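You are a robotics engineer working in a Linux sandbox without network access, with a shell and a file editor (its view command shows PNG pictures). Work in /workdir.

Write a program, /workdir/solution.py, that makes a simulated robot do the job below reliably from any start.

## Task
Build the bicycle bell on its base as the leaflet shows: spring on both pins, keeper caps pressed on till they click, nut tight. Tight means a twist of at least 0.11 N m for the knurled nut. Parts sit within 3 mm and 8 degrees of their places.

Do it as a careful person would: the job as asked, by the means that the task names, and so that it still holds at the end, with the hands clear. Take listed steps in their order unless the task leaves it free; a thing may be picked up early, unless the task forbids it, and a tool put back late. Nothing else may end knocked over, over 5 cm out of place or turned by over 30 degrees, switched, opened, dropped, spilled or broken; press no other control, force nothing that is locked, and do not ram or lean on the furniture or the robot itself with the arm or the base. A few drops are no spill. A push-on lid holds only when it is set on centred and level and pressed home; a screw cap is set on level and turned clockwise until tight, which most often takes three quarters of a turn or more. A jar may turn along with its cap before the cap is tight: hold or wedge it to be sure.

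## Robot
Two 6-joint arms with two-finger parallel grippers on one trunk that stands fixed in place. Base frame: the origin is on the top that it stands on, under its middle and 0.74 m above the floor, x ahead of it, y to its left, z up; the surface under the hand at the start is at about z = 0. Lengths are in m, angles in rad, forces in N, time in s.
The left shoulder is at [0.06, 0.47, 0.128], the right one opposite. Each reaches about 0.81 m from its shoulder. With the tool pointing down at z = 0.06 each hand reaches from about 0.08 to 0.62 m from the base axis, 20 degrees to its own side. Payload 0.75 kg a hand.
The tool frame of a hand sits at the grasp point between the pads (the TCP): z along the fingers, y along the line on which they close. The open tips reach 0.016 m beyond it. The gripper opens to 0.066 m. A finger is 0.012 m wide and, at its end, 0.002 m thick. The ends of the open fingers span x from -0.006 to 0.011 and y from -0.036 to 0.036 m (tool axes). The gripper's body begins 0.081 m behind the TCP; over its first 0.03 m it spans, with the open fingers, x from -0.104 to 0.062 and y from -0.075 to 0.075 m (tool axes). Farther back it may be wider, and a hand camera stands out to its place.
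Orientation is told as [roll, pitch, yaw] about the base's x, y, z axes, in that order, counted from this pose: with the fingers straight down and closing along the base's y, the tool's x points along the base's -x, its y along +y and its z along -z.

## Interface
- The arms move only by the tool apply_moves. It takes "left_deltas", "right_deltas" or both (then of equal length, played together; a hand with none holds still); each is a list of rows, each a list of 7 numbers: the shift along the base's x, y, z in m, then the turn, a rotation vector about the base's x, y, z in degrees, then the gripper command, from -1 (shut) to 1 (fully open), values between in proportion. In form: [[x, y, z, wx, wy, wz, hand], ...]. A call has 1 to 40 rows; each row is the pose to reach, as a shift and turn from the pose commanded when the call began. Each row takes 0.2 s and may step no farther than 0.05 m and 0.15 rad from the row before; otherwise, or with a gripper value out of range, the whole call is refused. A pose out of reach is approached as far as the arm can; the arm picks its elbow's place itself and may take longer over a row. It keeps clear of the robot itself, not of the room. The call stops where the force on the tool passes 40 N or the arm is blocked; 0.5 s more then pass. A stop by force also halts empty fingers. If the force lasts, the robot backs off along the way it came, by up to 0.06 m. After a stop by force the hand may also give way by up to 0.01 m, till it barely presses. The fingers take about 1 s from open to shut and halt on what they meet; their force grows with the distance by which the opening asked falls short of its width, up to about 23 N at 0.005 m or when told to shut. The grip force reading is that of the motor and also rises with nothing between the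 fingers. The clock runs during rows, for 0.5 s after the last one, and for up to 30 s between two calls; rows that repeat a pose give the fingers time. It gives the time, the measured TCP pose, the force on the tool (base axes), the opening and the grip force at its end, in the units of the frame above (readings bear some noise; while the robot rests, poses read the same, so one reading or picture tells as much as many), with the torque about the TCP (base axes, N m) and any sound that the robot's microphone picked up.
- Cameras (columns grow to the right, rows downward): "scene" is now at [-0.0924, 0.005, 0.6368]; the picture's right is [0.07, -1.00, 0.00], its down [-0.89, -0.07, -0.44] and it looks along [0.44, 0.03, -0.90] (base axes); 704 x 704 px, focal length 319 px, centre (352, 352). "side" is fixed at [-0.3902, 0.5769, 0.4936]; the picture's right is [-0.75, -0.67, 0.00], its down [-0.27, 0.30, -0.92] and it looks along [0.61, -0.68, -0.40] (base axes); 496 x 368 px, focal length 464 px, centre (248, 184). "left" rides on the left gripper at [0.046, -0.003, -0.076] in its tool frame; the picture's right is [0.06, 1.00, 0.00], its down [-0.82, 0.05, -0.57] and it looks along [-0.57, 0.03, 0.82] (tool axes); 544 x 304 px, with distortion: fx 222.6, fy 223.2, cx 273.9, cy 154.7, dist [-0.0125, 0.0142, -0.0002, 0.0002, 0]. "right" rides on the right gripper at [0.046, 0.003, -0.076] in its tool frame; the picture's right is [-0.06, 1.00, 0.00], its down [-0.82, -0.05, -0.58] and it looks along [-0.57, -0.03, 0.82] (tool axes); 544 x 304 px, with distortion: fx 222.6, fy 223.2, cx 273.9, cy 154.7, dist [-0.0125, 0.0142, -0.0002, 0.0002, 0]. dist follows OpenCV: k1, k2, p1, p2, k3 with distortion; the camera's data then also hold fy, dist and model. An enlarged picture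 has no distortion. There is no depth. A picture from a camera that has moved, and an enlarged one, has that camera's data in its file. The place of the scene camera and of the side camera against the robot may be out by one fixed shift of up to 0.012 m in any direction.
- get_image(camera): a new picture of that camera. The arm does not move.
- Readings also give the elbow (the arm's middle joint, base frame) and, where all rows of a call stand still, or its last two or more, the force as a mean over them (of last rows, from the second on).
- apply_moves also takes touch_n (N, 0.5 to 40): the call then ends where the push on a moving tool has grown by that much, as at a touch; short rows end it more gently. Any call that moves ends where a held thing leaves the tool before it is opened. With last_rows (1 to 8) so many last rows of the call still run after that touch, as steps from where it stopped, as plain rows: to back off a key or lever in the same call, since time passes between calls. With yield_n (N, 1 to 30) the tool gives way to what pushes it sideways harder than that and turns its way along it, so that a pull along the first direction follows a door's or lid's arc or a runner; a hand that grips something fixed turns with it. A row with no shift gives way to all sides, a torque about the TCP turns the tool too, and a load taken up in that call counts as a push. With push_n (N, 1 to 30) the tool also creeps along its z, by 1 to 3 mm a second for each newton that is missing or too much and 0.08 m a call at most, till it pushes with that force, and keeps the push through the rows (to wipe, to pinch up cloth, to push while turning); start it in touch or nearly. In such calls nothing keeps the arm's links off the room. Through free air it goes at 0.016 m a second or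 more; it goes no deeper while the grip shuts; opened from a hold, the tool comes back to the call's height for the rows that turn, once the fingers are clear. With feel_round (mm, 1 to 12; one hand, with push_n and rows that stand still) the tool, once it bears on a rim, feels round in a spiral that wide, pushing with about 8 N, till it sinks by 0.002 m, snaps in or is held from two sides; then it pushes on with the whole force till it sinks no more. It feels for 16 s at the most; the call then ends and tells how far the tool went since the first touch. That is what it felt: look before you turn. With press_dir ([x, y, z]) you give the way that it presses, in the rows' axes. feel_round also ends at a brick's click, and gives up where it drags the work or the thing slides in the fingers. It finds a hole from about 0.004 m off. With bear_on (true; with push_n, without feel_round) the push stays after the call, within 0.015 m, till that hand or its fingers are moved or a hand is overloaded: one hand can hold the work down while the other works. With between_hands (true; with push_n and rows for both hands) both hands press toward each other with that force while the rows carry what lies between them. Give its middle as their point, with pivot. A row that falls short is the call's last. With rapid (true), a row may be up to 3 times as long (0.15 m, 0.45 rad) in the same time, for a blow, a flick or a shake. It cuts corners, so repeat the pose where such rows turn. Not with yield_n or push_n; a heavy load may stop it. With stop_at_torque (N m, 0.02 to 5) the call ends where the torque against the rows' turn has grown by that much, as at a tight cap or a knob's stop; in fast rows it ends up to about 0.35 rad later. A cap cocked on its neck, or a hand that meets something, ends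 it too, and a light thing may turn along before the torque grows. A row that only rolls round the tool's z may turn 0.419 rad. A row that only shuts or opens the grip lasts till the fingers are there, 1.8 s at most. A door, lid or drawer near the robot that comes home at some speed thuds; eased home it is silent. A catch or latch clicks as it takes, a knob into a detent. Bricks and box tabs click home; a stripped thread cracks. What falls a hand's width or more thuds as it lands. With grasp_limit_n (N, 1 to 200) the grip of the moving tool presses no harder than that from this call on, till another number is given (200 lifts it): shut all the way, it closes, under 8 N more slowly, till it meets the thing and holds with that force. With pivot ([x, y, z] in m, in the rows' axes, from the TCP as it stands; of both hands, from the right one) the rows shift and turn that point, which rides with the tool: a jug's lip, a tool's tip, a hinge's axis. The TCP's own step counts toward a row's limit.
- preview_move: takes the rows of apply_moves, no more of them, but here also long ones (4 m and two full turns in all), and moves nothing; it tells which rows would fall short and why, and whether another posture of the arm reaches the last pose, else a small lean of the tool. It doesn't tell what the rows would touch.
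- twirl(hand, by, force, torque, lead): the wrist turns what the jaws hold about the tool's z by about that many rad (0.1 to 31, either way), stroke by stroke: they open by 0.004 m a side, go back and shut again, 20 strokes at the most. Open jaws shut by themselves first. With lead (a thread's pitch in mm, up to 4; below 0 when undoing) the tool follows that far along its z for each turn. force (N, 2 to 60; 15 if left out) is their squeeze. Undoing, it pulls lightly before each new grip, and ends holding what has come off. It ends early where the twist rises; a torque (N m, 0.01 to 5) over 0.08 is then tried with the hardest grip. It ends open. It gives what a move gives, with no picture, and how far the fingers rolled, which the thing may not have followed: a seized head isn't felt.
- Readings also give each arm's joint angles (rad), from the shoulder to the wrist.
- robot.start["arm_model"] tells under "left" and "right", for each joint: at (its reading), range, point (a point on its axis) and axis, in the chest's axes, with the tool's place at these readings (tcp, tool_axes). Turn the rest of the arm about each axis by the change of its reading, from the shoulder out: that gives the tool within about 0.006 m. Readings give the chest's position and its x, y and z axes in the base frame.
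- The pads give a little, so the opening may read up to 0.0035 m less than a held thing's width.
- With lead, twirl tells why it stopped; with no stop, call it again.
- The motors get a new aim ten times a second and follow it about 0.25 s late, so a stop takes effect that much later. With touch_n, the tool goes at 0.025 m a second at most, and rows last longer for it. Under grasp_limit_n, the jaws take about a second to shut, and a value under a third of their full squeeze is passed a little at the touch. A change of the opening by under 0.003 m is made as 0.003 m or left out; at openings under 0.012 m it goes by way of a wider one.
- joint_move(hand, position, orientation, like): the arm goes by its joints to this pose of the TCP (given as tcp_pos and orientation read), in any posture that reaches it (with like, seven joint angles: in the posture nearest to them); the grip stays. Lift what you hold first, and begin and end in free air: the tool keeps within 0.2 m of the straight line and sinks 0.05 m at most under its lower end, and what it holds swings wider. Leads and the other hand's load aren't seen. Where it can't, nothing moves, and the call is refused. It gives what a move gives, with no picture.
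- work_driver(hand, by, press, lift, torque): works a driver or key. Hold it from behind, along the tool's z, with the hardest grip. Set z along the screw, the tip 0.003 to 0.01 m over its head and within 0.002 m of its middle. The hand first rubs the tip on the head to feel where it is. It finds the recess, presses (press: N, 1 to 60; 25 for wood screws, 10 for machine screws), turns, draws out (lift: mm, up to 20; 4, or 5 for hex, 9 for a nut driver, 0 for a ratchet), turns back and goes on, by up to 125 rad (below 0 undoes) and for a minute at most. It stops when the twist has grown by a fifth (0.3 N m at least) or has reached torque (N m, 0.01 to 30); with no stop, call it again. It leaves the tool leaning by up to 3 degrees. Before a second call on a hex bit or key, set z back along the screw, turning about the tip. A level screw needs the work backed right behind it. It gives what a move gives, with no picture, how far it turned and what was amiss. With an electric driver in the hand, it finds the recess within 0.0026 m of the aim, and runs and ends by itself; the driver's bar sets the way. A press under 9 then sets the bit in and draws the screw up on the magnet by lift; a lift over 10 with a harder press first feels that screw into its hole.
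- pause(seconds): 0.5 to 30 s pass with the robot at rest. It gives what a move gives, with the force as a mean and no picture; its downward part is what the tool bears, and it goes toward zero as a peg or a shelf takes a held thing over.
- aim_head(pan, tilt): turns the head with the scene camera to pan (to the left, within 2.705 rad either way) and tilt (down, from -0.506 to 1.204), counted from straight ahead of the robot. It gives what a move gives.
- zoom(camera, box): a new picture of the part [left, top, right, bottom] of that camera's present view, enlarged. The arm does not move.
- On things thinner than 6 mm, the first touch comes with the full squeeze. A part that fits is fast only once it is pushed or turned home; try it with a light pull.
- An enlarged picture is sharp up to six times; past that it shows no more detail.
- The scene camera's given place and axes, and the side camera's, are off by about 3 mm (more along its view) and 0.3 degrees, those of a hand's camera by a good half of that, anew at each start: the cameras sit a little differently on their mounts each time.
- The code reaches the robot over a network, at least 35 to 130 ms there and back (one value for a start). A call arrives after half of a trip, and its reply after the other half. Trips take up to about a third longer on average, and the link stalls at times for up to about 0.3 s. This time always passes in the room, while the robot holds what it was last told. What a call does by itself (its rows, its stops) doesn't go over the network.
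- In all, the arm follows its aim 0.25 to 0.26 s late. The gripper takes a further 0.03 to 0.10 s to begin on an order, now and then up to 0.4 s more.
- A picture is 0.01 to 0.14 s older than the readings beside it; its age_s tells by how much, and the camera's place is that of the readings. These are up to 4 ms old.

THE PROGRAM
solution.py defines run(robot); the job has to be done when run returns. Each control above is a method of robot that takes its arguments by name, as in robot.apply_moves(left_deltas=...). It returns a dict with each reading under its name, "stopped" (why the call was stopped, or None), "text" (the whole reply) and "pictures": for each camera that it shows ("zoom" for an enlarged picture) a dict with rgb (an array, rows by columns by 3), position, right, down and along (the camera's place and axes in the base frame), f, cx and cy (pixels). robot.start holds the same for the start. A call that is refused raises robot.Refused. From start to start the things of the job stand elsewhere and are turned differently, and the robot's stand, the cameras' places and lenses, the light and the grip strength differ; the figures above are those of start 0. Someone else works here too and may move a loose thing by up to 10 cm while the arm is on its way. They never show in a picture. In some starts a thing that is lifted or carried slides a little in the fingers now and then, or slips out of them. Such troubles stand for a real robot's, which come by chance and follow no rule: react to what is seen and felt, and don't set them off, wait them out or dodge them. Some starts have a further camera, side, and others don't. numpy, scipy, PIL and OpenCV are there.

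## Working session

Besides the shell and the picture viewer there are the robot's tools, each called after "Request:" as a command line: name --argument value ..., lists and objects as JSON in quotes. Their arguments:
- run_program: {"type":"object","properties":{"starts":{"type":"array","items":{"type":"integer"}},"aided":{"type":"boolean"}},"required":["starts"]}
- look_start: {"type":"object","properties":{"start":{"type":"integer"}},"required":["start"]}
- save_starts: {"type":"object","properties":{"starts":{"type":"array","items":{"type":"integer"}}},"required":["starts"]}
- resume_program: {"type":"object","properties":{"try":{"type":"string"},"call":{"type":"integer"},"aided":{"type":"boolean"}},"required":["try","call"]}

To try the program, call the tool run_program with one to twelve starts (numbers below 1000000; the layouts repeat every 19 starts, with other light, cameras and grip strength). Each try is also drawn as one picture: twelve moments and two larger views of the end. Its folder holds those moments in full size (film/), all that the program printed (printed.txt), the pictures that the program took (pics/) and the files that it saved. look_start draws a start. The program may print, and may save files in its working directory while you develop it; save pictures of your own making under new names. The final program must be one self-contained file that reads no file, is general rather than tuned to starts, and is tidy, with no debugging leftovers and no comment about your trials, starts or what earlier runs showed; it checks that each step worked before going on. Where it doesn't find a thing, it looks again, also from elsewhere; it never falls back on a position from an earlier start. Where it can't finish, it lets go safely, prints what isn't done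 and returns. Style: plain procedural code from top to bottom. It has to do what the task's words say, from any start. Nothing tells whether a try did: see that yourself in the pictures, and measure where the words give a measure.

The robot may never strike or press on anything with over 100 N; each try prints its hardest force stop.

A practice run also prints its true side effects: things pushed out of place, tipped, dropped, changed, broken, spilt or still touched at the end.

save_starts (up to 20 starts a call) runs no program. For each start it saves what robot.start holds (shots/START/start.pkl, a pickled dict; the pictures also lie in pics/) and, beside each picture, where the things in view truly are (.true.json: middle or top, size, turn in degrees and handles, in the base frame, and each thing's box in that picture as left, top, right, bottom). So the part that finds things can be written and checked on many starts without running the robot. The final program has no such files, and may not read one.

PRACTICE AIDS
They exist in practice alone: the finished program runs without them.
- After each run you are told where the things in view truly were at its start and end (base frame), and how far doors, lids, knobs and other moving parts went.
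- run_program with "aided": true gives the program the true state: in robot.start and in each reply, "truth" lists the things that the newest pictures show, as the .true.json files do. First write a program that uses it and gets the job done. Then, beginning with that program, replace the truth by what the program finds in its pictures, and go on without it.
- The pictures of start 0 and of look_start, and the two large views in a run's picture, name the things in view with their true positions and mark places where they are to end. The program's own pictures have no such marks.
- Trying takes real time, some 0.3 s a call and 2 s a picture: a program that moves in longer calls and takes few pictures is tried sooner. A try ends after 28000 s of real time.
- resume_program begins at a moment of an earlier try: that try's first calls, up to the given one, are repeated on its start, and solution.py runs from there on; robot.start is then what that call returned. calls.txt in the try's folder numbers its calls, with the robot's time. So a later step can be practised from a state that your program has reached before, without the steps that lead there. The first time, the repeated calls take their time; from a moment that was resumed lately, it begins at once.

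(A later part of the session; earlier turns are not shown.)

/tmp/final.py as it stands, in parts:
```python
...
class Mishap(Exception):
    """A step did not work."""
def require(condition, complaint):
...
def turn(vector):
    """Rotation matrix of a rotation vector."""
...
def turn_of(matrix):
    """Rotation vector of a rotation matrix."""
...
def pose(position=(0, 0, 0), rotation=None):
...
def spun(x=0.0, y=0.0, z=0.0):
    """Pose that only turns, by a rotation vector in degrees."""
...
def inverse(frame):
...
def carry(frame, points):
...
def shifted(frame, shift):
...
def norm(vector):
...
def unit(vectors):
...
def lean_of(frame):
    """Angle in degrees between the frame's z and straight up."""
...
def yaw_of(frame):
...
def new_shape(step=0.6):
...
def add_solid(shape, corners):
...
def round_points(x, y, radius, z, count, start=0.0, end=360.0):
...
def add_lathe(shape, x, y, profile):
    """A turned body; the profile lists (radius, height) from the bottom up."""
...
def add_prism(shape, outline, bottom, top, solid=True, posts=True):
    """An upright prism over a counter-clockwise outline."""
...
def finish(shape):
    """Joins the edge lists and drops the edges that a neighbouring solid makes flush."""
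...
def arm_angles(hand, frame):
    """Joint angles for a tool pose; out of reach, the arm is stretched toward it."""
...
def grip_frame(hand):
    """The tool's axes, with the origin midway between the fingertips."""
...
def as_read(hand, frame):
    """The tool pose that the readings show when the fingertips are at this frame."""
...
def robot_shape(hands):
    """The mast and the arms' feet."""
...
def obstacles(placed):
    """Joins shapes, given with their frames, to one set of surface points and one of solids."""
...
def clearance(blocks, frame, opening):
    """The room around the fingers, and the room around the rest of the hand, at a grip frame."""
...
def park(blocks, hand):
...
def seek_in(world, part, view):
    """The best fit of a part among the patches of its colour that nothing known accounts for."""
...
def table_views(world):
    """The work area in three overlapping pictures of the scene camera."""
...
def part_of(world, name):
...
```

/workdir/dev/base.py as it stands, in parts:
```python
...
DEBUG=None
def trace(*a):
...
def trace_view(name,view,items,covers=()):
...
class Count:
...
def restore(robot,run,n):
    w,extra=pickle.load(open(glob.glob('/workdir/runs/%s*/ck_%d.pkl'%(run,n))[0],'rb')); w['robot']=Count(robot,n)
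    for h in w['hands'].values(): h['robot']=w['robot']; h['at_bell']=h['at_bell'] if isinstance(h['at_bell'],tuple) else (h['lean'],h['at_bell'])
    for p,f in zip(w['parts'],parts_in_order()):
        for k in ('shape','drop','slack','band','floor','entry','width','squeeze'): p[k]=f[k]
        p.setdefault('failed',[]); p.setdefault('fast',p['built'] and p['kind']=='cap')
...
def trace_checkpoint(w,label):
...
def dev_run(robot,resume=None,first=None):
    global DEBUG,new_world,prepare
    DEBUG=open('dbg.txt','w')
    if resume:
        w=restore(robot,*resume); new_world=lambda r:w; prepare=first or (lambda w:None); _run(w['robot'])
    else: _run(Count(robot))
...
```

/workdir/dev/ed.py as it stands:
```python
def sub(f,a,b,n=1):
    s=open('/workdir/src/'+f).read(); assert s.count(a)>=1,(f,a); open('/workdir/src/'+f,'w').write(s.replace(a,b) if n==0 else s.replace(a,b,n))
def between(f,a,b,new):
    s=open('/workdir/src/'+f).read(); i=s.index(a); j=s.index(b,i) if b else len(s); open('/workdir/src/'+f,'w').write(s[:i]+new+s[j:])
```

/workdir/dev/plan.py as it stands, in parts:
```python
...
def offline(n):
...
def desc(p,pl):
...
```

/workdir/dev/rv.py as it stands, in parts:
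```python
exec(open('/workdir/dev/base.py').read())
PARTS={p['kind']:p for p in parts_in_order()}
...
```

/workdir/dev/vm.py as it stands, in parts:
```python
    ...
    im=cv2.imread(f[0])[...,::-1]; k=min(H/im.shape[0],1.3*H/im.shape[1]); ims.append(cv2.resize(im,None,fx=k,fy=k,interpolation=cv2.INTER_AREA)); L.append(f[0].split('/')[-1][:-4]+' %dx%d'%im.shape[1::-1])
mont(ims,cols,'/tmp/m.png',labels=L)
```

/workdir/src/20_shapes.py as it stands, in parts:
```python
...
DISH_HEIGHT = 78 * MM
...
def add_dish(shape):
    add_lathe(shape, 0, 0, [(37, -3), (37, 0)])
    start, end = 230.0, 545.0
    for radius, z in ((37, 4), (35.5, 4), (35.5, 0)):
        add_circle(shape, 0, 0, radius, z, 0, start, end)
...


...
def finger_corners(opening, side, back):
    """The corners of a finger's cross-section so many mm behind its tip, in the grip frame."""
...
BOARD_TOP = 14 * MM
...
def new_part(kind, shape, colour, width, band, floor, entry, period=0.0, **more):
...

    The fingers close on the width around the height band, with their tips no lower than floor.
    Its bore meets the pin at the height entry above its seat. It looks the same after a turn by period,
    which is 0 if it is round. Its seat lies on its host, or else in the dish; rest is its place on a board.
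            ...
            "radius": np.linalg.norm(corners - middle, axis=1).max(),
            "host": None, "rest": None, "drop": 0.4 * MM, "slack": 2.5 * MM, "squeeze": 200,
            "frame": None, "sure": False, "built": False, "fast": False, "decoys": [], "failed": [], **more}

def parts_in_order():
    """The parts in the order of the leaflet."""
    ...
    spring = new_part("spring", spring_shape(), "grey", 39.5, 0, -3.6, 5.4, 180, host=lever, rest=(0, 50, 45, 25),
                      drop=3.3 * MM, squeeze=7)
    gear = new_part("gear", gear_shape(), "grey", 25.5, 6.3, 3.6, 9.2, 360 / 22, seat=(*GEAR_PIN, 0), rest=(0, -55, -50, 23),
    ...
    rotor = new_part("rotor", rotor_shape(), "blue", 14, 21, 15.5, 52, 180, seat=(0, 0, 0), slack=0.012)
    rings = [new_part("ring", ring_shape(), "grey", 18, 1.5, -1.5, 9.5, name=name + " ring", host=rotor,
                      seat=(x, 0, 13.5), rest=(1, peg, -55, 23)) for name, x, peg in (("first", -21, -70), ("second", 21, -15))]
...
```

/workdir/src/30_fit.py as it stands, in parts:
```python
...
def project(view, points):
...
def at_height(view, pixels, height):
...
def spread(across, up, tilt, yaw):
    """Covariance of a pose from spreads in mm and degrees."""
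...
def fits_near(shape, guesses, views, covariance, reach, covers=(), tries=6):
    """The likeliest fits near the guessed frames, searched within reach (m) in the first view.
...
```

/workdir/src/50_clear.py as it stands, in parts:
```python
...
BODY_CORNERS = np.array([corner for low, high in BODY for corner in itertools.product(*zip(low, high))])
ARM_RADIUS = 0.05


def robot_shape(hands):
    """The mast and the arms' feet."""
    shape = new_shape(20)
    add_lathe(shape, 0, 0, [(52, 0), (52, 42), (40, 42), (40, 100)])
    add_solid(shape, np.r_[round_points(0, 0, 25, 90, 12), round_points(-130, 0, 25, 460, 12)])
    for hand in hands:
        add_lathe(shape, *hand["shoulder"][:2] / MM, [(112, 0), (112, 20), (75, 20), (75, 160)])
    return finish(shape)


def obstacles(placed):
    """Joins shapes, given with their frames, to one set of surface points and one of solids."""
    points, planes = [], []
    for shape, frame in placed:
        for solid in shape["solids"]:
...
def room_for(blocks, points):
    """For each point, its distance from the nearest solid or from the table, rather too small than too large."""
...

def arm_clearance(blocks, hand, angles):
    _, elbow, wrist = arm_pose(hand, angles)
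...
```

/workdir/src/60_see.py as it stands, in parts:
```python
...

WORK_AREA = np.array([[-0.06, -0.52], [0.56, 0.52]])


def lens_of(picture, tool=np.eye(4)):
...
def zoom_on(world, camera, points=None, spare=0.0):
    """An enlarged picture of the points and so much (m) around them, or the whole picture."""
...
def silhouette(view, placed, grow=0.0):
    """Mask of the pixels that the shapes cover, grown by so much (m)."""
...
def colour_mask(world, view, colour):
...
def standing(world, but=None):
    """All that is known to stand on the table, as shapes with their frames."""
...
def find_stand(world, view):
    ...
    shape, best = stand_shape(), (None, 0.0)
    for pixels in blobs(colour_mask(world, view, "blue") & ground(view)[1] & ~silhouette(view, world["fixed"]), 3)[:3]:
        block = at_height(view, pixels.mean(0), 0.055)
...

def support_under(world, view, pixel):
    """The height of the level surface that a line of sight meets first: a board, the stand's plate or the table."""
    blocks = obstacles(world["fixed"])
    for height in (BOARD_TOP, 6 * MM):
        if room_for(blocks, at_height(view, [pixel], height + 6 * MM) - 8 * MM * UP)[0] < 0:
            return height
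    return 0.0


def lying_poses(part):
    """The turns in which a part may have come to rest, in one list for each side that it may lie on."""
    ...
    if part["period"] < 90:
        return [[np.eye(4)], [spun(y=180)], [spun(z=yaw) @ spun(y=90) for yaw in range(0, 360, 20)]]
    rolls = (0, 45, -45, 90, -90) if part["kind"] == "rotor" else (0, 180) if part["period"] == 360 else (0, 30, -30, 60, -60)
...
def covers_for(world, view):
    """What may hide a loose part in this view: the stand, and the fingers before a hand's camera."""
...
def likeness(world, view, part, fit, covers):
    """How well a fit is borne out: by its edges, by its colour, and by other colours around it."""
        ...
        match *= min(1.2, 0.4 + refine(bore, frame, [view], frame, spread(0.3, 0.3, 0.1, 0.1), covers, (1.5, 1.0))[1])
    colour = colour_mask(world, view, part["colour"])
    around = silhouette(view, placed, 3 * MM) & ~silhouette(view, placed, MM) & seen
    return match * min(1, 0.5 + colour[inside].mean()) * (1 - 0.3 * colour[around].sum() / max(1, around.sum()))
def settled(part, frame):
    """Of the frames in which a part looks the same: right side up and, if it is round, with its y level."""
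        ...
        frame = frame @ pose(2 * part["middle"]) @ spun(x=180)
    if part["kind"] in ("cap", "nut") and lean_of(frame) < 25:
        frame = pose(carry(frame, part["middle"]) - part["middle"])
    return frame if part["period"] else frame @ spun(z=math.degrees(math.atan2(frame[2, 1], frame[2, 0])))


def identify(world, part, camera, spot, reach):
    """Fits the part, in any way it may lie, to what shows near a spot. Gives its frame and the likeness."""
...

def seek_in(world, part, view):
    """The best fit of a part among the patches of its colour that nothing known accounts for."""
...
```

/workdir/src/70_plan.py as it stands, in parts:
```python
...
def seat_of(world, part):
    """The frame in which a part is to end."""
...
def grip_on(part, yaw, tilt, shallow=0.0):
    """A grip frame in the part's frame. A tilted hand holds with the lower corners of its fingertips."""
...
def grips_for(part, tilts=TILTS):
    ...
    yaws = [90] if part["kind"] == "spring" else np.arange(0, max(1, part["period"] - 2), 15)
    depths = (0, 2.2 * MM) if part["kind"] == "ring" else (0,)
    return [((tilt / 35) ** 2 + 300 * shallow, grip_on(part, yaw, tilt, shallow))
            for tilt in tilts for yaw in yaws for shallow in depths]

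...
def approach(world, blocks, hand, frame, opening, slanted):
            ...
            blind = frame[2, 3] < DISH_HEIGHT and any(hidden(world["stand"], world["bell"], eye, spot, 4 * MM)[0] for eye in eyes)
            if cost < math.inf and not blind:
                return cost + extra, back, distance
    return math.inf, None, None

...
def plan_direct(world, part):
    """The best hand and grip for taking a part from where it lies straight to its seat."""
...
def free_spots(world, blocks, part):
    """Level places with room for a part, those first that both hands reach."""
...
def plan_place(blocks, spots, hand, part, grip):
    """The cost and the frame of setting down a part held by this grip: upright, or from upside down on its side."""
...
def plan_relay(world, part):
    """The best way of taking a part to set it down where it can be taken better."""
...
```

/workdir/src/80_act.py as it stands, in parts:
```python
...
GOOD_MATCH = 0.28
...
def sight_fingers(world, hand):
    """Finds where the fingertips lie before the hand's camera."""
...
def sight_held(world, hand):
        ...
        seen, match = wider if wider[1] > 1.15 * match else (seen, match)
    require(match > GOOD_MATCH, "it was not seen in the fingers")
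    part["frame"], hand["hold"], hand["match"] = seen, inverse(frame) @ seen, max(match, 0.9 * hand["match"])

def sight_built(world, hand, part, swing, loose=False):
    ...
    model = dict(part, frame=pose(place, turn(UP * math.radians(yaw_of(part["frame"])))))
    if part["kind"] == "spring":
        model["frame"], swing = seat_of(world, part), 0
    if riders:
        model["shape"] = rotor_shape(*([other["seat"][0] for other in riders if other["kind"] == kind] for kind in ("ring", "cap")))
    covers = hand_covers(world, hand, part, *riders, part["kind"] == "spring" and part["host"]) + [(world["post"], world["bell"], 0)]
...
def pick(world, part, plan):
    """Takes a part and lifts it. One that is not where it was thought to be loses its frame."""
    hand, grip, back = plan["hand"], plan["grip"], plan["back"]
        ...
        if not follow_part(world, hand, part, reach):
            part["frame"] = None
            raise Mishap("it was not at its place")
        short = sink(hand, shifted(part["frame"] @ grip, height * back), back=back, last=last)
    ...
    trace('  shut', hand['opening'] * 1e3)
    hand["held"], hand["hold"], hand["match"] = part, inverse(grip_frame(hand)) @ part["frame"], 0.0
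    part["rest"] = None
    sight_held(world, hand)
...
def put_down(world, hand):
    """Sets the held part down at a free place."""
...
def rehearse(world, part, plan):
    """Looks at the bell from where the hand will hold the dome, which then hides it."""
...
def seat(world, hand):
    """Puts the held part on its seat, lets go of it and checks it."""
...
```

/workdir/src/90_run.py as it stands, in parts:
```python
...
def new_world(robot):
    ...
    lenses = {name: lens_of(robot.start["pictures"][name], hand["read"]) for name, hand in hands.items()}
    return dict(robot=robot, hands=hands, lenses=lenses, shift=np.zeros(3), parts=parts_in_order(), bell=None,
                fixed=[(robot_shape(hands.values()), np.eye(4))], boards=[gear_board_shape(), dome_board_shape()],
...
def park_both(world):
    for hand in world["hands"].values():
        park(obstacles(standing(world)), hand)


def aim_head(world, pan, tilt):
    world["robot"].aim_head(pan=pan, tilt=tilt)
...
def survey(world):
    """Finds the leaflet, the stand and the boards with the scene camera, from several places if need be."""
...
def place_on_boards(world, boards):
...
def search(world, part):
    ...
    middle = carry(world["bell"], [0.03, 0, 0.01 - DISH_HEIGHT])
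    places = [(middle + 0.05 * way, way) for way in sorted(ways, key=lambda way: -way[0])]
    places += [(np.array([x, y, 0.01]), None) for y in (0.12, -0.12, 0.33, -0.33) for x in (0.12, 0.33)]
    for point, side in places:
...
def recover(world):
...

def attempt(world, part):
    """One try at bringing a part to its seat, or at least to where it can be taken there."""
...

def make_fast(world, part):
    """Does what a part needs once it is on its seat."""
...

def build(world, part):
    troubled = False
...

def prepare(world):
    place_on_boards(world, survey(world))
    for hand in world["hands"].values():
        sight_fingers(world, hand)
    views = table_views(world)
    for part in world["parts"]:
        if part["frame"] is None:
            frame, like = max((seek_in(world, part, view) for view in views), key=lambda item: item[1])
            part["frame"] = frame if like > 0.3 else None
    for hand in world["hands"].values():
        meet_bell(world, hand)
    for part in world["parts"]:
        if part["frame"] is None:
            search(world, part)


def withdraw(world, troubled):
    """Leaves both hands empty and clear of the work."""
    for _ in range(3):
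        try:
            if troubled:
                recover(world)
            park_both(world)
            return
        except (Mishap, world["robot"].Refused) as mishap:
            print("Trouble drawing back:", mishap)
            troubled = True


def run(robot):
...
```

Request:
run_program --starts '[8]' --aided true

```text
start 8: the program ran to its end; ended at 55 s after 785 calls; force stops 0; side effects: none; picture: runs/028_start8/film.png
truly, at the start (base frame, m): thumb lever middle [0.206, -0.214, 0.032], turned 86.0 degrees; return spring middle [0.205, -0.117, 0.025], turned 86.0 degrees; step gear middle [0.293, -0.227, 0.027], turned 86.0 degrees; bell rotor middle [0.312, -0.09, 0.027], turned 136.0 degrees; striker ring middle [0.239, 0.114, 0.025], turned 75.0 degrees; striker ring middle [0.253, 0.167, 0.025], turned 75.0 degrees; bell dome middle [0.343, 0.182, 0.018], turned -159.0 degrees; keeper cap middle [0.266, 0.215, 0.024], turned 75.0 degrees; keeper cap middle [0.278, 0.259, 0.024], turned 75.0 degrees; knurled nut middle [0.066, -0.037, 0.007], turned -174.0 degrees; gear board middle [0.247, -0.169, 0.016], turned 86.0 degrees; dome board middle [0.204, 0.196, 0.013], turned 75.0 degrees
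truly, at the end (base frame, m): thumb lever middle [0.206, -0.214, 0.032], turned 86.0 degrees; return spring middle [0.205, -0.117, 0.025], turned 86.0 degrees; step gear middle [0.293, -0.227, 0.027], turned 86.0 degrees; bell rotor middle [0.312, -0.09, 0.027], turned 136.0 degrees; striker ring middle [0.239, 0.114, 0.025], turned 75.0 degrees; striker ring middle [0.253, 0.167, 0.025], turned 75.0 degrees; bell dome middle [0.343, 0.182, 0.018], turned -159.0 degrees; keeper cap middle [0.266, 0.215, 0.024], turned 75.0 degrees; keeper cap middle [0.278, 0.259, 0.024], turned 75.0 degrees; knurled nut middle [0.066, -0.037, 0.007], turned -174.0 degrees; dome board middle [0.204, 0.196, 0.013], turned 75.0 degrees; gear board middle [0.247, -0.169, 0.016], turned 86.0 degrees
right hand would fall short: row 28, 29, 30, 31, 32, 33, 34, 35, 36, 37, 38 (row 28: the arm would meet the robot's body; short by 0.008 m and 0.0 rad; no clear posture reaches the last pose from here) ['stopped', 'text', 'right hand would fall short', 'truth', 'pictures']
right hand would fall short: row 27, 28, 29, 30, 31, 32, 33, 34, 35, 36, 37, 38 (row 27: the arm would meet the robot's body; short by 0.008 m and 0.0 rad; no clear posture reaches the last pose from here) ['stopped', 'text', 'right hand would fall short', 'truth', 'pictures']
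right hand would fall short: row 31, 32, 33, 34, 35, 36, 37, 38 (row 31: the arm would meet the robot's body; short by 0.005 m and 0.0 rad; no clear posture reaches the last pose from here) ['stopped', 'text', 'right hand would fall short', 'truth', 'pictures']
171.08248949050903
```

```bash
cd /workdir; cat > dev/mast.py <<'E'
exec(open('/workdir/dev/base.py').read())
import re
from scipy.optimize import least_squares
out,H=pickle.load(open('runs/028_start8/prev.pkl','rb'))
B=[]
for name,op,P,t in out:
    m=re.search(r"\(row (\d+): ([^;]*); short by ([\d.]+) m and ([\d.]+)",t)
    if not m: continue
    i=int(m[1])-1
    if 'body' not in m[2] or i<9: continue
    d=unit(P[i][:3,3]*[1,1,0]); B.append((name,op,shifted(P[i],d*min(.006,float(m[3]))*0+d*.003),float(m[3])))
print(len(out),len(B))
pickle.dump(B,open('/tmp/B.pkl','wb'))
R=obstacles([(robot_shape(H.values()),np.eye(4))])
for op in (.066,.02):
    C=np.array([clearance(R,F@pose([0,0,.016]),o) for n,o,F,s in B if o==op])*1e3
    print(op,np.percentile(C.min(1),[0,10,25,50,75,90,100]))
T=np.array([F for n,o,F,s in B]); r=np.hypot(T[:,0,3],T[:,1,3]); out_=T[:,:3,3]*[1,1,0]/r[:,None]
import matplotlib; matplotlib.use('Agg'); import matplotlib.pyplot as plt
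f,a=plt.subplots(1,3,figsize=(16,5)); lean=-(T[:,:3,2]*out_).sum(1)
a[0].scatter(r*1e3,T[:,2,3]*1e3,c=lean,s=8,cmap='jet'); 
lo=T[:,2,3]<.04
a[1].scatter(lean[lo],r[lo]*1e3,c=(T[lo,:3,0]*out_[lo]).sum(1),s=10,cmap='jet')
a[2].scatter(T[lo,1,3],T[lo,0,3],c=lean[lo],s=10,cmap='jet')
plt.tight_layout(); plt.savefig('/tmp/m.png',dpi=80)
E
python dev/mast.py
```

```text
780 561
0.066 [-34.341 -22.532 -16.829 -11.061  -5.843  -2.015  15.702]
0.02 [-21.449 -16.571 -13.112  -9.081  -4.836  -0.514   5.625]Traceback (most recent call last):
  File "/workdir/dev/mast.py", line 19, in <module>
    import matplotlib; matplotlib.use('Agg'); import matplotlib.pyplot as plt
    ^^^^^^^^^^^^^^^^^
ModuleNotFoundError: No module named 'matplotlib'
```

View /tmp/m.png

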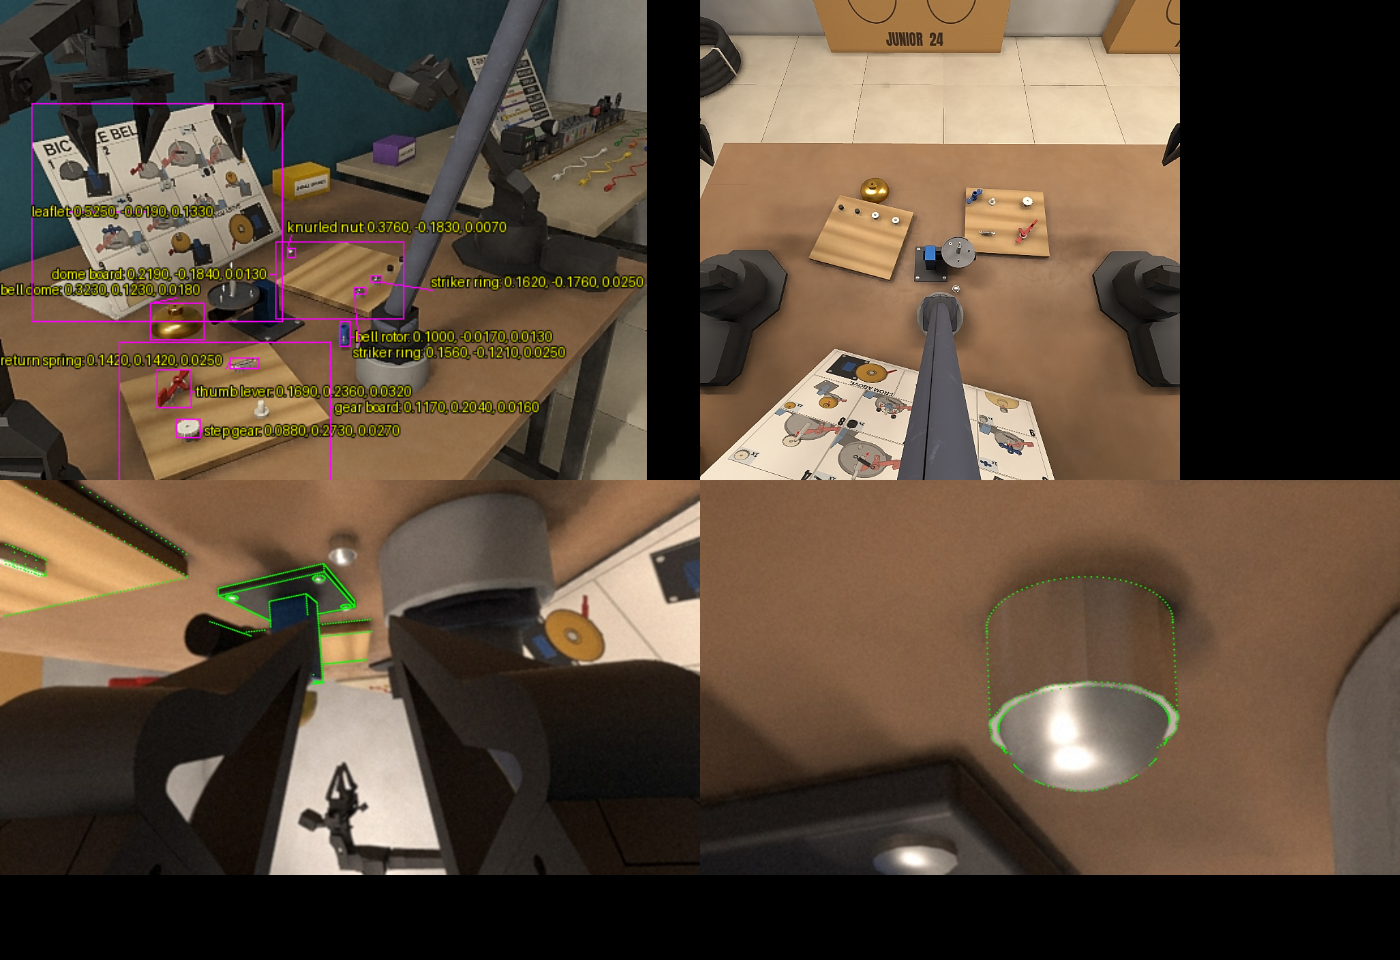

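```bash
cd /workdir; cat > dev/mast2.py <<'E'
exec(open('/workdir/dev/base.py').read())
out,H=pickle.load(open('runs/028_start8/prev.pkl','rb')); B=pickle.load(open('/tmp/B.pkl','rb'))
S=robot_shape([]); 
rows=[]
for n,o,F,s in B:
    G=F@pose([0,0,.016]); c=[clearance(obstacles([(dict(solids=[q]),np.eye(4))]),shifted(G,[0,0,0]),o) for q in S['solids']]
    G2=shifted(G,[0,0,1]); c=np.array([clearance(obstacles([(dict(solids=[q]),pose([0,0,1]))]),G2,o) for q in S['solids']])*1e3
    k=np.unravel_index(c.argmin(),c.shape)
    P=carry(inverse(G),S['solids'][k[0]]['skin']); body=np.linalg.norm(np.maximum(BODY[:, :1] - P, P - BODY[:, 1:]).clip(0), axis=2).min(1).argmin()
    rows.append((k[0],k[1] and 1+body,c.min(),o,F[2,3],np.hypot(*F[:2,3]),np.degrees(math.atan2(F[1,3],F[0,3]))))
rows=np.array(rows)
for i in range(3):
  for j in range(5):
    m=(rows[:,0]==i)&(rows[:,1]==j)
    if m.sum(): print('solid',i,'hand',j,m.sum(),np.percentile(rows[m,2],[0,10,50,90,100]))
print(rows[rows[:,2]>2][:25])
w,_=pickle.load(open('runs/025_start8/ck_869.pkl','rb')); p=w['parts'][-1]; h=w['hands']['right']
print(p['frame'][:3,3],h['offset'],np.degrees(turn_of(h['lean'])),h['lead'],w['bell'][:3,3],w['shift'])
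for n,F in p['failed'][:2]:
    print(F.round(3)); R=obstacles([(S,pose([0,0,1]))]); print(np.array(clearance(R,shifted(F,UP),.026))*1e3,np.array(clearance(R,shifted(as_read(h,F)@pose([0,0,.016]),UP),.026))*1e3,np.array(clearance(R,shifted(as_read(h,F)@pose([0,0,.016]),UP),.066))*1e3)
E
python dev/mast2.py
```

```text
solid 0 hand 0 107 [-7.542 -4.113 -0.21   3.894  5.755]
solid 0 hand 1 13 [-9.723 -5.162 -1.829  0.     0.491]
solid 0 hand 2 3 [-4.884 -3.907  0.     3.169  3.961]
solid 0 hand 3 3 [-5.215 -4.533 -1.802 -0.36   0.   ]
solid 1 hand 0 53 [-10.952  -9.693  -6.466  -1.673   5.102]
solid 1 hand 1 125 [-18.335 -15.696  -9.24   -2.132   0.457]
solid 1 hand 2 64 [-18.667 -15.471 -10.253  -2.817   1.849]
solid 1 hand 3 23 [-22.763 -19.921 -14.03   -0.032   0.   ]
solid 1 hand 4 6 [-3.299 -2.395  0.    15.219 30.437]
solid 2 hand 0 18 [-9.818 -8.609 -4.718 -2.544 -1.439]
solid 2 hand 1 39 [-16.194 -13.516  -8.441  -0.189   1.165]
solid 2 hand 2 26 [-14.206 -12.493  -7.898  -3.784   0.328]
solid 2 hand 3 64 [-21.449 -18.168 -11.254  -1.558   0.   ]
solid 2 hand 4 17 [-21.332 -17.94  -11.538  -0.828  22.628]
[[  0.      0.      2.078   0.066   0.036   0.093   2.364]
 [  0.      0.      3.85    0.066   0.024   0.075 -61.677]
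 [  0.      0.      3.306   0.066   0.02    0.093 -15.816]
 [  0.      0.      3.248   0.066   0.001   0.081  -0.308]
 [  0.      0.      3.821   0.066   0.019   0.099  20.65 ]
 [  0.      0.      3.057   0.066   0.01    0.093 -38.488]
 [  1.      4.     30.437   0.066   0.001   0.195  34.638]
 [  0.      0.      3.961   0.066   0.037   0.063  -2.999]
 [  0.      0.      4.711   0.066   0.005   0.081  34.831]
 [  0.      2.      3.961   0.066   0.016   0.141   4.648]
 [  0.      0.      5.755   0.066   0.015   0.087 -58.076]
 [  0.      0.      3.45    0.066   0.014   0.081 -24.529]
 [  0.      0.      3.117   0.066   0.01    0.093  -1.883]
 [  0.      0.      3.266   0.066   0.005   0.069 -58.392]
 [  0.      0.      4.806   0.066   0.025   0.075 -47.913]
 [  0.      0.      5.282   0.066   0.026   0.063  -4.048]
 [  0.      0.      4.326   0.066   0.018   0.063  -9.459]
 [  0.      0.      2.394   0.066   0.004   0.087  44.775]
 [  0.      0.      3.063   0.066   0.024   0.093  -8.217]
 [  0.      0.      2.291   0.066   0.029   0.087  23.836]
 [  2.      4.     22.628   0.066   0.032   0.171 -37.544]
 [  0.      0.      2.123   0.066   0.006   0.093   3.771]
 [  0.      0.      2.661   0.066   0.007   0.093  51.91 ]
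 [  1.      0.      2.216   0.066   0.021   0.075  16.186]
 [  0.      0.      2.735   0.066   0.041   0.075  -6.735]]
[ 0.068 -0.035  0.   ] [ 0.011 -0.008 -0.004] [ 2.929  0.397 -2.272] [ 0.001  0.007  0.01   0.029 -0.004 -0.011] [ 0.133 -0.039  0.078] [0.    0.    0.003]
[[-0.173 -0.966  0.192  0.07 ]
 [-0.646  0.259  0.718 -0.031]
 [-0.743  0.    -0.669  0.005]
 [ 0.     0.     0.     1.   ]]
[ 1.73  18.988] [-5.837 16.018] [-15.45   16.018]
[[-0.188 -0.966  0.177  0.07 ]
 [-0.626  0.257  0.736 -0.031]
 [-0.756  0.028 -0.654  0.005]
 [ 0.     0.     0.     1.   ]]
[ 3.034 20.735] [-6.56  17.828] [-16.534  17.828]
```

```bash
cd /workdir; cat > dev/mast3.py <<'E'
exec(open('/workdir/dev/base.py').read())
B=pickle.load(open('/tmp/B.pkl','rb'))
def shape(p):
    s=new_shape(20); add_lathe(s,0,0,[(p[0],0),(p[0],p[1])]); add_prism(s,box(-p[2],p[3],-p[4],p[4]),p[1],p[5])
    add_solid(s,np.r_[round_points(p[6],0,p[7],90,12),round_points(p[8],0,p[7],460,12)]); return s
def res(p):
    O=obstacles([(shape(p),pose([0,0,1]))]); return np.array([min(clearance(O,shifted(F@pose([0,0,.016]),UP),o)) for n,o,F,s in B])*1e3
def cost(p): r=res(p); return np.mean(np.sqrt(4+(r+1)**2))
p=np.array([52,42,30,30,30,95,0,18,-130.]); c=cost(p)
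for st in (6,3,1.5):
  for it in range(3):
    for i in range(9):
      for s in (st,-st):
        q=p.copy(); q[i]+=s*(3 if i==8 else 1); d=cost(q)
        if d<c: p,c=q,d; break
  print(p,c,np.percentile(res(p),[2,10,50,90,98]),flush=True)
E
time python dev/mast3.py
```

```text
[  52.   42.   24.   24.   24.   83.    6.   12. -112.] 3.5403479013522534 [-7.608 -5.036 -0.078  3.248  5.744]
[  55.   33.   24.   30.   21.   80.    3.   12. -112.] 3.4101956012093293 [-6.94  -4.868 -0.005  3.057  5.867]
[  55.    34.5   24.    28.5   22.5   80.     3.    12.  -112. ] 3.3976170281436837 [-7.137 -5.029 -0.209  2.635  5.756]
real	0m29.914s
user	0m29.769s
sys	0m0.045s
```

```bash
cd /workdir; python - <<'E'
exec(open('dev/ed.py').read())
# robot body
between('50_clear.py','def robot_shape','def obstacles','''def robot_shape(hands):
    """The mast and the arms' feet."""
    shape = new_shape(20)
    add_lathe(shape, 0, 0, [(MAST_FOOT / MM, 0), (MAST_FOOT / MM, 40)])
    add_prism(shape, box(-27, 29, -26, 26), 40, 85)
    add_solid(shape, np.r_[round_points(2, 0, 15, 85, 12), round_points(-118, 0, 15, 460, 12)])
    for hand in hands:
        x, y = hand["shoulder"][:2] / MM
        add_lathe(shape, x, y, [(112, 0), (112, 20), (75, 20), (75, 160)])
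        add_prism(shape, box(x - 220, x, y - 75, y + 75), 0, 80)
    return finish(shape)


''')
sub('50_clear.py','ARM_RADIUS = 0.05\n','ARM_RADIUS = 0.05\nMAST_FOOT = 0.053\n')
sub('50_clear.py','def arm_clearance','''def room_at_mast(frame, opening):
    """The room between the fingers and the foot of the mast."""
    corners = np.concatenate([finger_corners(opening, side, back) for side in (-1, 1) for back in (0, 15, 30, 45)])
    corners = carry(frame, corners * MM)
    return np.linalg.norm(corners[corners[:, 2] < 0.045, :2], axis=1).min(initial=1.0) - MAST_FOOT


def arm_clearance''')
sub('70_plan.py','''            if cost < math.inf and not blind:
                return cost + extra, back, distance''','''            if cost < math.inf and not blind:
                # The arm shuns the mast by its own readings, which may be a centimetre off.
                return cost + extra + 400 * max(0, 0.015 - room_at_mast(frame, opening)), back, distance''')
sub('70_plan.py','''    depths = (0, 2.2 * MM) if part["kind"] == "ring" else (0,)
    return [((tilt / 35) ** 2 + 300 * shallow, grip_on(part, yaw, tilt, shallow))
            for tilt in tilts for yaw in yaws for shallow in depths]''','''    return [((tilt / 35) ** 2 + 0.6 * shallow, grip_on(part, yaw, tilt, shallow * MM))
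            for tilt in tilts for yaw in yaws for shallow in part["shallows"]]''')
sub('20_shapes.py','''    The fingers close on the width around the height band, with their tips no lower than floor.
''','''    The fingers close on the width around the height band, with their tips at floor, or by one of shallows higher.
''')
sub('20_shapes.py','"squeeze": 200,\n','"squeeze": 200, "shallows": (0,),\n')
sub('20_shapes.py','drop=3.3 * MM, squeeze=7','drop=3.3 * MM, squeeze=7, shallows=(0, 1.2, 2.2)')
sub('20_shapes.py','name=name + " ring", host=rotor,','name=name + " ring", host=rotor, shallows=(0, 2.2),')
sub('20_shapes.py','''    add_lathe(shape, 0, 0, [(37, -3), (37, 0)])
''','''    add_lathe(shape, 0, 0, [(37, -3), (37, 0)])
    shape["solids"][-1]["flat"] = True
''')
sub('60_see.py','~silhouette(view, world["fixed"]), 3)[:3]','~silhouette(view, world["fixed"], 8 * MM), 3)[:3]')
between('60_see.py','def support_under','def lying_poses','''def support_under(world, view, pixel):
    """The height of the level surface that a line of sight meets first: the dish, a board, the plate or the table."""
    blocks = obstacles([item for item in world["fixed"][1:] if item[0] is not world["leaflet"]])
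    for height in LEVELS[:-1]:
        if room_for(blocks, at_height(view, [pixel], height + 6 * MM) - 8 * MM * UP)[0] < 0:
            return height
    return 0.0


''')
sub('60_see.py','WORK_AREA = np.array([[-0.06, -0.52], [0.56, 0.52]])\n','WORK_AREA = np.array([[-0.06, -0.52], [0.56, 0.52]])\nLEVELS = [DISH_HEIGHT, BOARD_TOP, 6 * MM, 0.0]\n')
sub('60_see.py','''        return [[np.eye(4)], [spun(y=180)], [spun(z=yaw) @ spun(y=90) for yaw in range(0, 360, 20)]]''','''        phases = [spun(z=yaw) for yaw in np.arange(0, max(1, part["period"] - 1), 4)]
        return [phases, [phase @ spun(y=180) for phase in phases], [spun(z=yaw) @ spun(y=90) for yaw in range(0, 360, 20)]]''')
sub('60_see.py','''    colour = colour_mask(world, view, part["colour"])
    around''','''    if part["kind"] == "spring":
        match *= min(1, np.median(np.hypot(view["gx"], view["gy"]).sum(2)[inside]) / (6 * view["grain"]))
    colour = colour_mask(world, view, part["colour"])
    around''')
sub('60_see.py','''    if part["kind"] in ("cap", "nut") and lean_of(frame) < 25:
        frame = pose(carry(frame, part["middle"]) - part["middle"])
''','''    if part["kind"] in ("cap", "nut") and lean_of(frame) < 25:
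        frame = pose(carry(frame, part["middle"]) - part["middle"])
''')
between('60_see.py','def identify','def seek_in','''def rested(world, part, frame, eye):
    """The frame, moved along the line of sight till the part lies on something. None if it can lie on nothing."""
    blocks, lowest = obstacles(world["fixed"]), carry(frame, part["corners"])[:, 2].min()
    if lowest > DISH_HEIGHT + 4 * MM:
        return frame
    ray = unit(carry(frame, part["middle"]) - eye)
    levels = LEVELS + ([part["rest"][3] * MM + part["corners"][:, 2].min()] if part["rest"] else [])
    for level in sorted(levels, key=lambda level: abs(level - lowest)):
        result = shifted(frame, ray * (level - lowest) / ray[2])
        x, y, z = carry(result, part["middle"])
        inner, under = room_for(blocks, np.array([[x, y, 0.3 * level + 0.7 * z], [x, y, level - 2 * MM]]))
        if inner > 0 > under and abs(level - lowest) < 0.03:
            return result
    return None


def identify(world, part, camera, spot, reach):
    """Fits the part, in any way it may lie, to what shows near a spot. Gives its frame and the likeness."""
    view = zoom_on(world, camera, spot, part["radius"] + reach + 8 * MM)
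    pixel, covers, fits = project(view, spot), covers_for(world, view), []
    floor, depth = support_under(world, view, pixel), 12 if camera in world["hands"] else 4
    for turns in lying_poses(part):
        rises = [-carry(turned, part["corners"] - part["middle"])[:, 2].min() for turned in turns]
        guesses = [pose(at_height(view, pixel, floor + rise)) @ turned @ pose(-part["middle"]) for turned, rise in zip(turns, rises)]
        fits += fits_near(part["shape"], guesses, [view], spread(15, depth, 10, 12), reach, covers, 2)
    found = [(rested(world, part, settled(part, fit[0]), view["frame"][:3, 3]), fit) for fit in fits]
    found = [(frame, likeness(world, view, part, fit, covers)) for frame, fit in found if frame is not None]
    frame, like = max(found, key=lambda item: item[1], default=(fits[0][0], 0.0))
    trace_view('identify', view, [(part["shape"], frame)], covers)
    trace('  identify', part['name'], camera, carry(frame, part['middle']) * 1e3, lean_of(frame), like)
    return frame, like


''')
sub('80_act.py','''    require(match > GOOD_MATCH, "it was not seen in the fingers")
    part["frame"], hand["hold"], hand["match"] = seen, inverse(frame) @ seen, max(match, 0.9 * hand["match"])''','''    hand["unseen"] = 0 if match > GOOD_MATCH else hand["unseen"] + 1
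    require(hand["unseen"] < 3, "it was not seen in the fingers")
    if match > GOOD_MATCH:
        part["frame"], hand["hold"], hand["match"] = seen, inverse(frame) @ seen, max(match, 0.9 * hand["match"])''')
sub('80_act.py','''    hand["held"], hand["hold"], hand["match"] = part, inverse(grip_frame(hand)) @ part["frame"], 0.0
''','''    hand.update(held=part, hold=inverse(grip_frame(hand)) @ part["frame"], match=0.0, unseen=1)
''')
sub('80_act.py','''            part["frame"] = None
            raise Mishap("it was not at its place")''','''            part["frame"], part["sure"] = None if len(part["failed"]) % 2 == 0 else part["frame"], False
            raise Mishap("it was not at its place")''')
sub('80_act.py','"""Takes a part and lifts it. One that is not where it was thought to be loses its frame."""','"""Takes a part and lifts it. One that is not seen gets a second look before it counts as lost."""')
E
grep -n "failed" src/*.py; sed -i "s/'entry','width','squeeze')/'entry','width','squeeze','shallows')/" dev/base.py
cat > dev/drop.py <<'E'
exec(open('/workdir/dev/plan.py').read().split("if __name__")[0])
rng=np.random.default_rng(int(sys.argv[1])); kinds=sys.argv[2].split(','); N=int(sys.argv[3])
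def rest_pose(p):
    k=p['kind']; r=rng.random()
    if k=='spring': T=spun(x=rng.uniform(-90,90))
    elif k=='rotor': T=[np.eye(4),spun(x=90),spun(x=46),spun(x=180),spun(y=21)][rng.integers(5)]
    elif k in('cap','nut'): T=[np.eye(4),spun(x=90),spun(x=180)][rng.integers(3)]
    elif k=='ring': T=np.eye(4)
    else: T=[np.eye(4),spun(x=180)][rng.integers(2)]
    return spun(z=rng.uniform(0,360))@T
for kind in kinds:
  res=[]
  for it in range(N):
    n=rng.integers(19); w=offline(n); w['leaflet']=None
    for p in w['parts']:
        if p['kind']==kind: break
        p['frame']=seat_of(w,p); p['built']=True
    O=obstacles(standing(w,p)); a=p['frame'][:3,3]; b=w['bell'][:3,3]; T=rest_pose(p)
    for _ in range(500):
        xy=(a+(b-a)*rng.random())[:2]+rng.normal(0,.03,2); lv=[l for l in LEVELS[1:] if room_for(O,np.array([[*xy,l-.002]]))[0]<0][0]
        F=pose([*xy,0])@T@pose(-p['middle']); F[2,3]+=lv-carry(F,p['corners'])[:,2].min()
        if room_for(O,carry(F,np.concatenate([s['skin'] for s in p['shape']['solids']]))).min()>-1e-4: break
    p['frame']=settled(p,F); p['rest']=None; s='%d %s l%.0f'%(n,np.round(carry(F,p['middle'])*1e3).astype(int),lean_of(p['frame'])); t0=time.time(); ok=False
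    for k in range(4):
        c,pl=plan_direct(w,p)
        if pl: s+=' %s(%.1f)'%(desc(p,pl),c); ok=True; break
        c,pl=plan_relay(w,p)
        if not pl: s+=' FAIL'; break
        B=obstacles(standing(w,p)); F0=F=plan_place(B,free_spots(w,B,p),pl['hand'],p,pl['grip'])[1]
        s+=' [%s(%.1f)>l%.0f]'%(desc(p,pl),c,lean_of(F))
        if kind!='spring':
            z=F[:3,2]; z2=UP if z[2]>.7 else unit(z*[1,1,0]); F=pose(F[:3,3],turn(unit(np.cross(z,z2))*math.acos(min(1,z@z2)))@F[:3,:3]); F[2,3]+=carry(F0,p['corners'])[:,2].min()-carry(F,p['corners'])[:,2].min()
        p['frame']=settled(p,F)
    res.append(ok)
    if not ok or len(sys.argv)>4: print('  ',kind,s,'%.0fs'%(time.time()-t0),'d_bell %.0f'%(norm((xy-b[:2]))*1e3),flush=True)
  print(kind,sum(res),'of',N,flush=True)
E
(timeout 560 python dev/drop.py 1 spring,ring,cap 16 > /tmp/d1.txt 2>&1 &) ; timeout 560 python dev/drop.py 2 lever,gear,rotor,dome,nut 8 > /tmp/d2.txt 2>&1; cat /tmp/d1.txt /tmp/d2.txt
```

```text
src/20_shapes.py:230:            "frame": None, "sure": False, "built": False, "fast": False, "decoys": [], "failed": [], **more}
src/70_plan.py:108:    """The cost of taking a part by this grip, and the way to do it. Ways that have failed cost more."""
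src/70_plan.py:122:            failures = sum(norm(gap(frame, other)[3:]) < 0.4 for name, other in part["failed"] if name == hand["name"])
src/80_act.py:196:    part["failed"].append((hand["name"], part["frame"] @ grip))
src/80_act.py:199:            part["frame"], part["sure"] = None if len(part["failed"]) % 2 == 0 else part["frame"], False
src/80_act.py:210:    part["failed"].pop()
   spring 8 [188 -76  17] l64 FAIL 1s d_bell 67
   spring 9 [250 -40   3] l7 FAIL 2s d_bell 26
   spring 3 [162  61   3] l83 FAIL 1s d_bell 20
   spring 15 [329 102   3] l14 FAIL 1s d_bell 17
   spring 5 [270  50   3] l52 FAIL 1s d_bell 52
   spring 11 [331 102   3] l1 FAIL 1s d_bell 13
   spring 11 [337 157   3] l23 FAIL 1s d_bell 65
   spring 4 [274 -35   3] l23 FAIL 1s d_bell 77
   spring 11 [289  88   3] l4 FAIL 1s d_bell 32
   spring 1 [274  68   3] l84 FAIL 1s d_bell 54
   spring 10 [200 101  17] l62 FAIL 2s d_bell 92
spring 5 of 16
   ring 14 [325  -7   1] l0 FAIL 7s d_bell 7
   ring 16 [217 -43   7] l0 FAIL 32s d_bell 33
   ring 1 [307  73   1] l0 FAIL 6s d_bell 35
   ring 1 [263  19   1] l0 FAIL 6s d_bell 62
   ring 6 [262  14   7] l0 FAIL 30s d_bell 34
   lever 11 [279 237  22] l180 FAIL 1s d_bell 149
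   lever 1 [332 244  14] l180 FAIL 1s d_bell 203
   lever 2 [364 190  22] l180 FAIL 1s d_bell 113
   lever 10 [258 113  14] l180 FAIL 1s d_bell 71
   lever 9 [310  28   8] l180 FAIL 1s d_bell 96
lever 3 of 8
   gear 1 [331  67   4] l0 FAIL 6s d_bell 28
   gear 11 [321 112   4] l0 FAIL 4s d_bell 18
   gear 15 [317 120   4] l180 FAIL 1s d_bell 33
gear 5 of 8
   rotor 5 [219  31  13] l0 FAIL 8s d_bell 7
   rotor 13 [182  48  13] l180 FAIL 2s d_bell 36
   rotor 2 [375 172  13] l180 FAIL 1s d_bell 101
   rotor 16 [138 -29   7] l90 FAIL 2s d_bell 88
   rotor 17 [333 187  13] l180 FAIL 1s d_bell 95
   rotor 7 [188  60  13] l90 FAIL 2s d_bell 34
rotor 2 of 8
   dome 15 [324 -65  18] l180 FAIL 1s d_bell 152
   dome 6 [287  57  18] l180 FAIL 1s d_bell 19
   dome 7 [186 -29  18] l180 FAIL 1s d_bell 117
dome 5 of 8
   nut 1 [259 -43   8] l90 FAIL 1s d_bell 104
nut 7 of 8
```

```bash
cd /workdir; pkill -f drop.py; cat /tmp/d1.txt | tail -8; python - <<'E'
exec(open('dev/ed.py').read())
between('90_run.py','def attempt','def make_fast','''def make_sure(world, part):
    if part["frame"] is None:
        find_again(world, part)
    if not part["sure"]:
        inspect(world, part)


def relay(world, part):
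    """Sets a part down where, or in a way in which, it can be taken better."""
    plan = plan_relay(world, part)[1]
    part["sure"] = plan is not None
    require(plan, "no hand can take it")
    trace('== relay', part['name'], plan['hand']['name'], np.degrees(math.atan2(plan['grip'][2, 0], -plan['grip'][2, 2])))
    pick(world, part, plan)
    put_down(world, plan["hand"])


def make_way(world, nut):
    """Moves the nut at once if the dome would hem it in later. Tells whether it lies free."""
    dome = part_of(world, "dome")
    later = dict(world, fixed=world["fixed"] + [(dome["shape"], seat_of(world, dome))])
    trace_checkpoint(world, 'way')
    if nut["frame"] is None or norm((nut["frame"] - world["bell"])[:2, 3]) > 0.1 or plan_direct(later, nut)[1]:
        return True
    make_sure(world, nut)
    relay(world, nut)
    return True


def bring_to_seat(world, part):
    """Takes a part to its seat or, if no grip leads there, a step of the way."""
    make_sure(world, part)
    plan = plan_direct(world, part)[1]
    if plan is None:
        relay(world, part)
        return
    trace('== plan', part['name'], plan['hand']['name'], np.degrees(math.atan2(plan['grip'][2, 0], -plan['grip'][2, 2])))
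    if part["kind"] == "dome":
        rehearse(world, part, plan)
    pick(world, part, plan)
    plan["hand"]["turn"] = plan["seat_turn"]
    seat(world, plan["hand"])


''')
between('90_run.py','def build','def prepare','''def fit(world, part):
    """One try at fitting a part. Tells whether it is done."""
    trace_checkpoint(world, part['name'])
    if not part["built"]:
        bring_to_seat(world, part)
    if part["built"]:
        make_fast(world, part)
    return finished(part)


def persist(world, what, tries, step, *arguments):
    """Repeats a step till it tells that it is done. After a mishap, the hands are freed first."""
    for _ in range(tries):
        try:
            if world["troubled"]:
                recover(world)
                world["troubled"] = False
            if step(world, *arguments):
                return True
        except (Mishap, world["robot"].Refused) as mishap:
            print("Trouble with the %s: %s" % (what, mishap))
            trace('MISHAP', what, mishap)
            world["troubled"] = True
    return False


'''.replace('def fit(','def fit_on('))
between('90_run.py','def prepare',None,'''def prepare(world):
    """Finds the things, and learns how each hand truly stands."""
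    place_on_boards(world, survey(world))
    for hand in world["hands"].values():
        sight_fingers(world, hand)
    views = table_views(world)
    for part in world["parts"]:
        if part["frame"] is None:
            frame, like = max((seek_in(world, part, view) for view in views), key=lambda item: item[1])
            part["frame"] = frame if like > 0.3 else None
    for hand in world["hands"].values():
        meet_bell(world, hand)
    for part in world["parts"]:
        if part["frame"] is None:
            persist(world, part["name"], 1, search, part)
    return True


def run(robot):
    world = new_world(robot)
    if persist(world, "survey", 3, prepare):
        persist(world, "nut", 4, make_way, part_of(world, "nut"))
        for part in world["parts"]:
            if not persist(world, part["name"], 14, fit_on, part):
                break
    persist(world, "arms", 3, park_both)
    undone = [part["name"] for part in world["parts"] if not finished(part)]
    print("Not done: " + ", ".join(undone) if undone else "The bell is built.")
''')
sub('90_run.py','''        park(obstacles(standing(world)), hand)

''','''        park(obstacles(standing(world)), hand)
    return True

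''')
sub('90_run.py','parts=parts_in_order(), bell=None,','parts=parts_in_order(), bell=None, troubled=False,')
sub('90_run.py','''    places = [(middle + 0.05 * way, way) for way in sorted(ways, key=lambda way: -way[0])]
''','''    places = [(world["bell"][:3, 3], None)] if world["parts"][0]["built"] else []
    places += [(middle + 0.05 * way, way) for way in sorted(ways, key=lambda way: -way[0])]
''')
E
python - <<'E'
s=open('/workdir/dev/base.py').read()
s=s.replace("w['robot']=Count(robot,n)\n","w['robot']=Count(robot,n); w.setdefault('troubled',False); w['fixed'][0]=(robot_shape(w['hands'].values()),np.eye(4))\n")
s=s.replace("prepare=first or (lambda w:None)","prepare=lambda w:(first and first(w),True)[1]")
s=s.replace("global DEBUG,new_world,prepare","global DEBUG,new_world,prepare,make_way").replace("new_world=lambda r:w;","new_world=lambda r:w; make_way=(lambda *a:True) if w['parts'][0]['built'] else make_way;")
open('/workdir/dev/base.py','w').write(s)
E
cat > /tmp/t.py <<'E'
exec(open('/workdir/dev/plan.py').read().split("if __name__")[0])
for n in range(19):
    w=offline(n); nut=w['parts'][-1]; d=norm((nut['frame']-w['bell'])[:2,3])
    if d>.1: continue
    dome=part_of(w,'dome'); later=dict(w,fixed=w['fixed']+[(dome['shape'],seat_of(w,dome))]); c,pl=plan_direct(later,nut); print(n,d,c)
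    if not pl:
        c,pl=plan_relay(w,nut); F=nut['frame']@pl['grip']; print(c,desc(nut,pl),F.round(2),room_at_mast(F,pl['opening']),pl['opening'],arm_angles(pl['hand'],as_read(pl['hand'],F)))
w,_=pickle.load(open(sorted(glob.glob('runs/025_start7/ck_*.pkl'),key=lambda f:int(f.split('_')[-1][:-4]))[6],'rb')); w['fixed'][0]=(robot_shape(w['hands'].values()),np.eye(4))
for p,f in zip(w['parts'],parts_in_order()): p['shallows']=f['shallows']
p=w['parts'][3]; p['failed']=[]; print(p['frame'][:3,3],w['bell'][:3,3],yaw_of(w['bell']))
for f in (plan_direct,plan_relay):
    c,pl=f(w,p); print(c,pl and (desc(p,pl),room_at_mast(p['frame']@pl['grip'],pl['opening'])))
E
python /tmp/t.py
```

```text
   spring 10 [200 101  17] l62 FAIL 2s d_bell 92
spring 5 of 16
   ring 14 [325  -7   1] l0 FAIL 7s d_bell 7
   ring 16 [217 -43   7] l0 FAIL 32s d_bell 33
   ring 1 [307  73   1] l0 FAIL 6s d_bell 35
   ring 1 [263  19   1] l0 FAIL 6s d_bell 62
   ring 6 [262  14   7] l0 FAIL 30s d_bell 34
   ring 9 [ 297 -108    7] l0 FAIL 25s d_bell 56
1 0.0960216679537226 inf
0.3306322878697764 nuL-24 [[-0.76 -0.55  0.34  0.25]
 [-0.5   0.83  0.22 -0.01]
 [-0.41  0.   -0.91  0.  ]
 [ 0.    0.    0.    1.  ]] 0.14739300787892198 0.026000000000000002 [ 1.363  0.804  1.08  -0.392  1.431  2.037]
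8 0.0639932072571099 inf
14.050846640154692 nuR-54 [[-0.17 -0.96  0.23  0.07]
 [-0.56  0.28  0.78 -0.03]
 [-0.81  0.   -0.59  0.01]
 [ 0.    0.    0.    1.  ]] 0.00334250017901129 0.026000000000000002 [ 1.719  0.272  2.407 -2.428  0.549  2.773]
17 0.07423970614858356 inf
3.0845763320565043 nuL-18 [[ 0.88 -0.39 -0.28  0.35]
 [-0.37 -0.92  0.12  0.03]
 [-0.31  0.   -0.95  0.01]
 [ 0.    0.    0.    1.  ]] 0.2795086904395289 0.026000000000000002 [ 0.929  1.007  0.642  0.159  1.764 -2.605]
[0.054 0.035 0.   ] [0.166 0.087 0.078] -90.50979891721794
inf None
inf None
```

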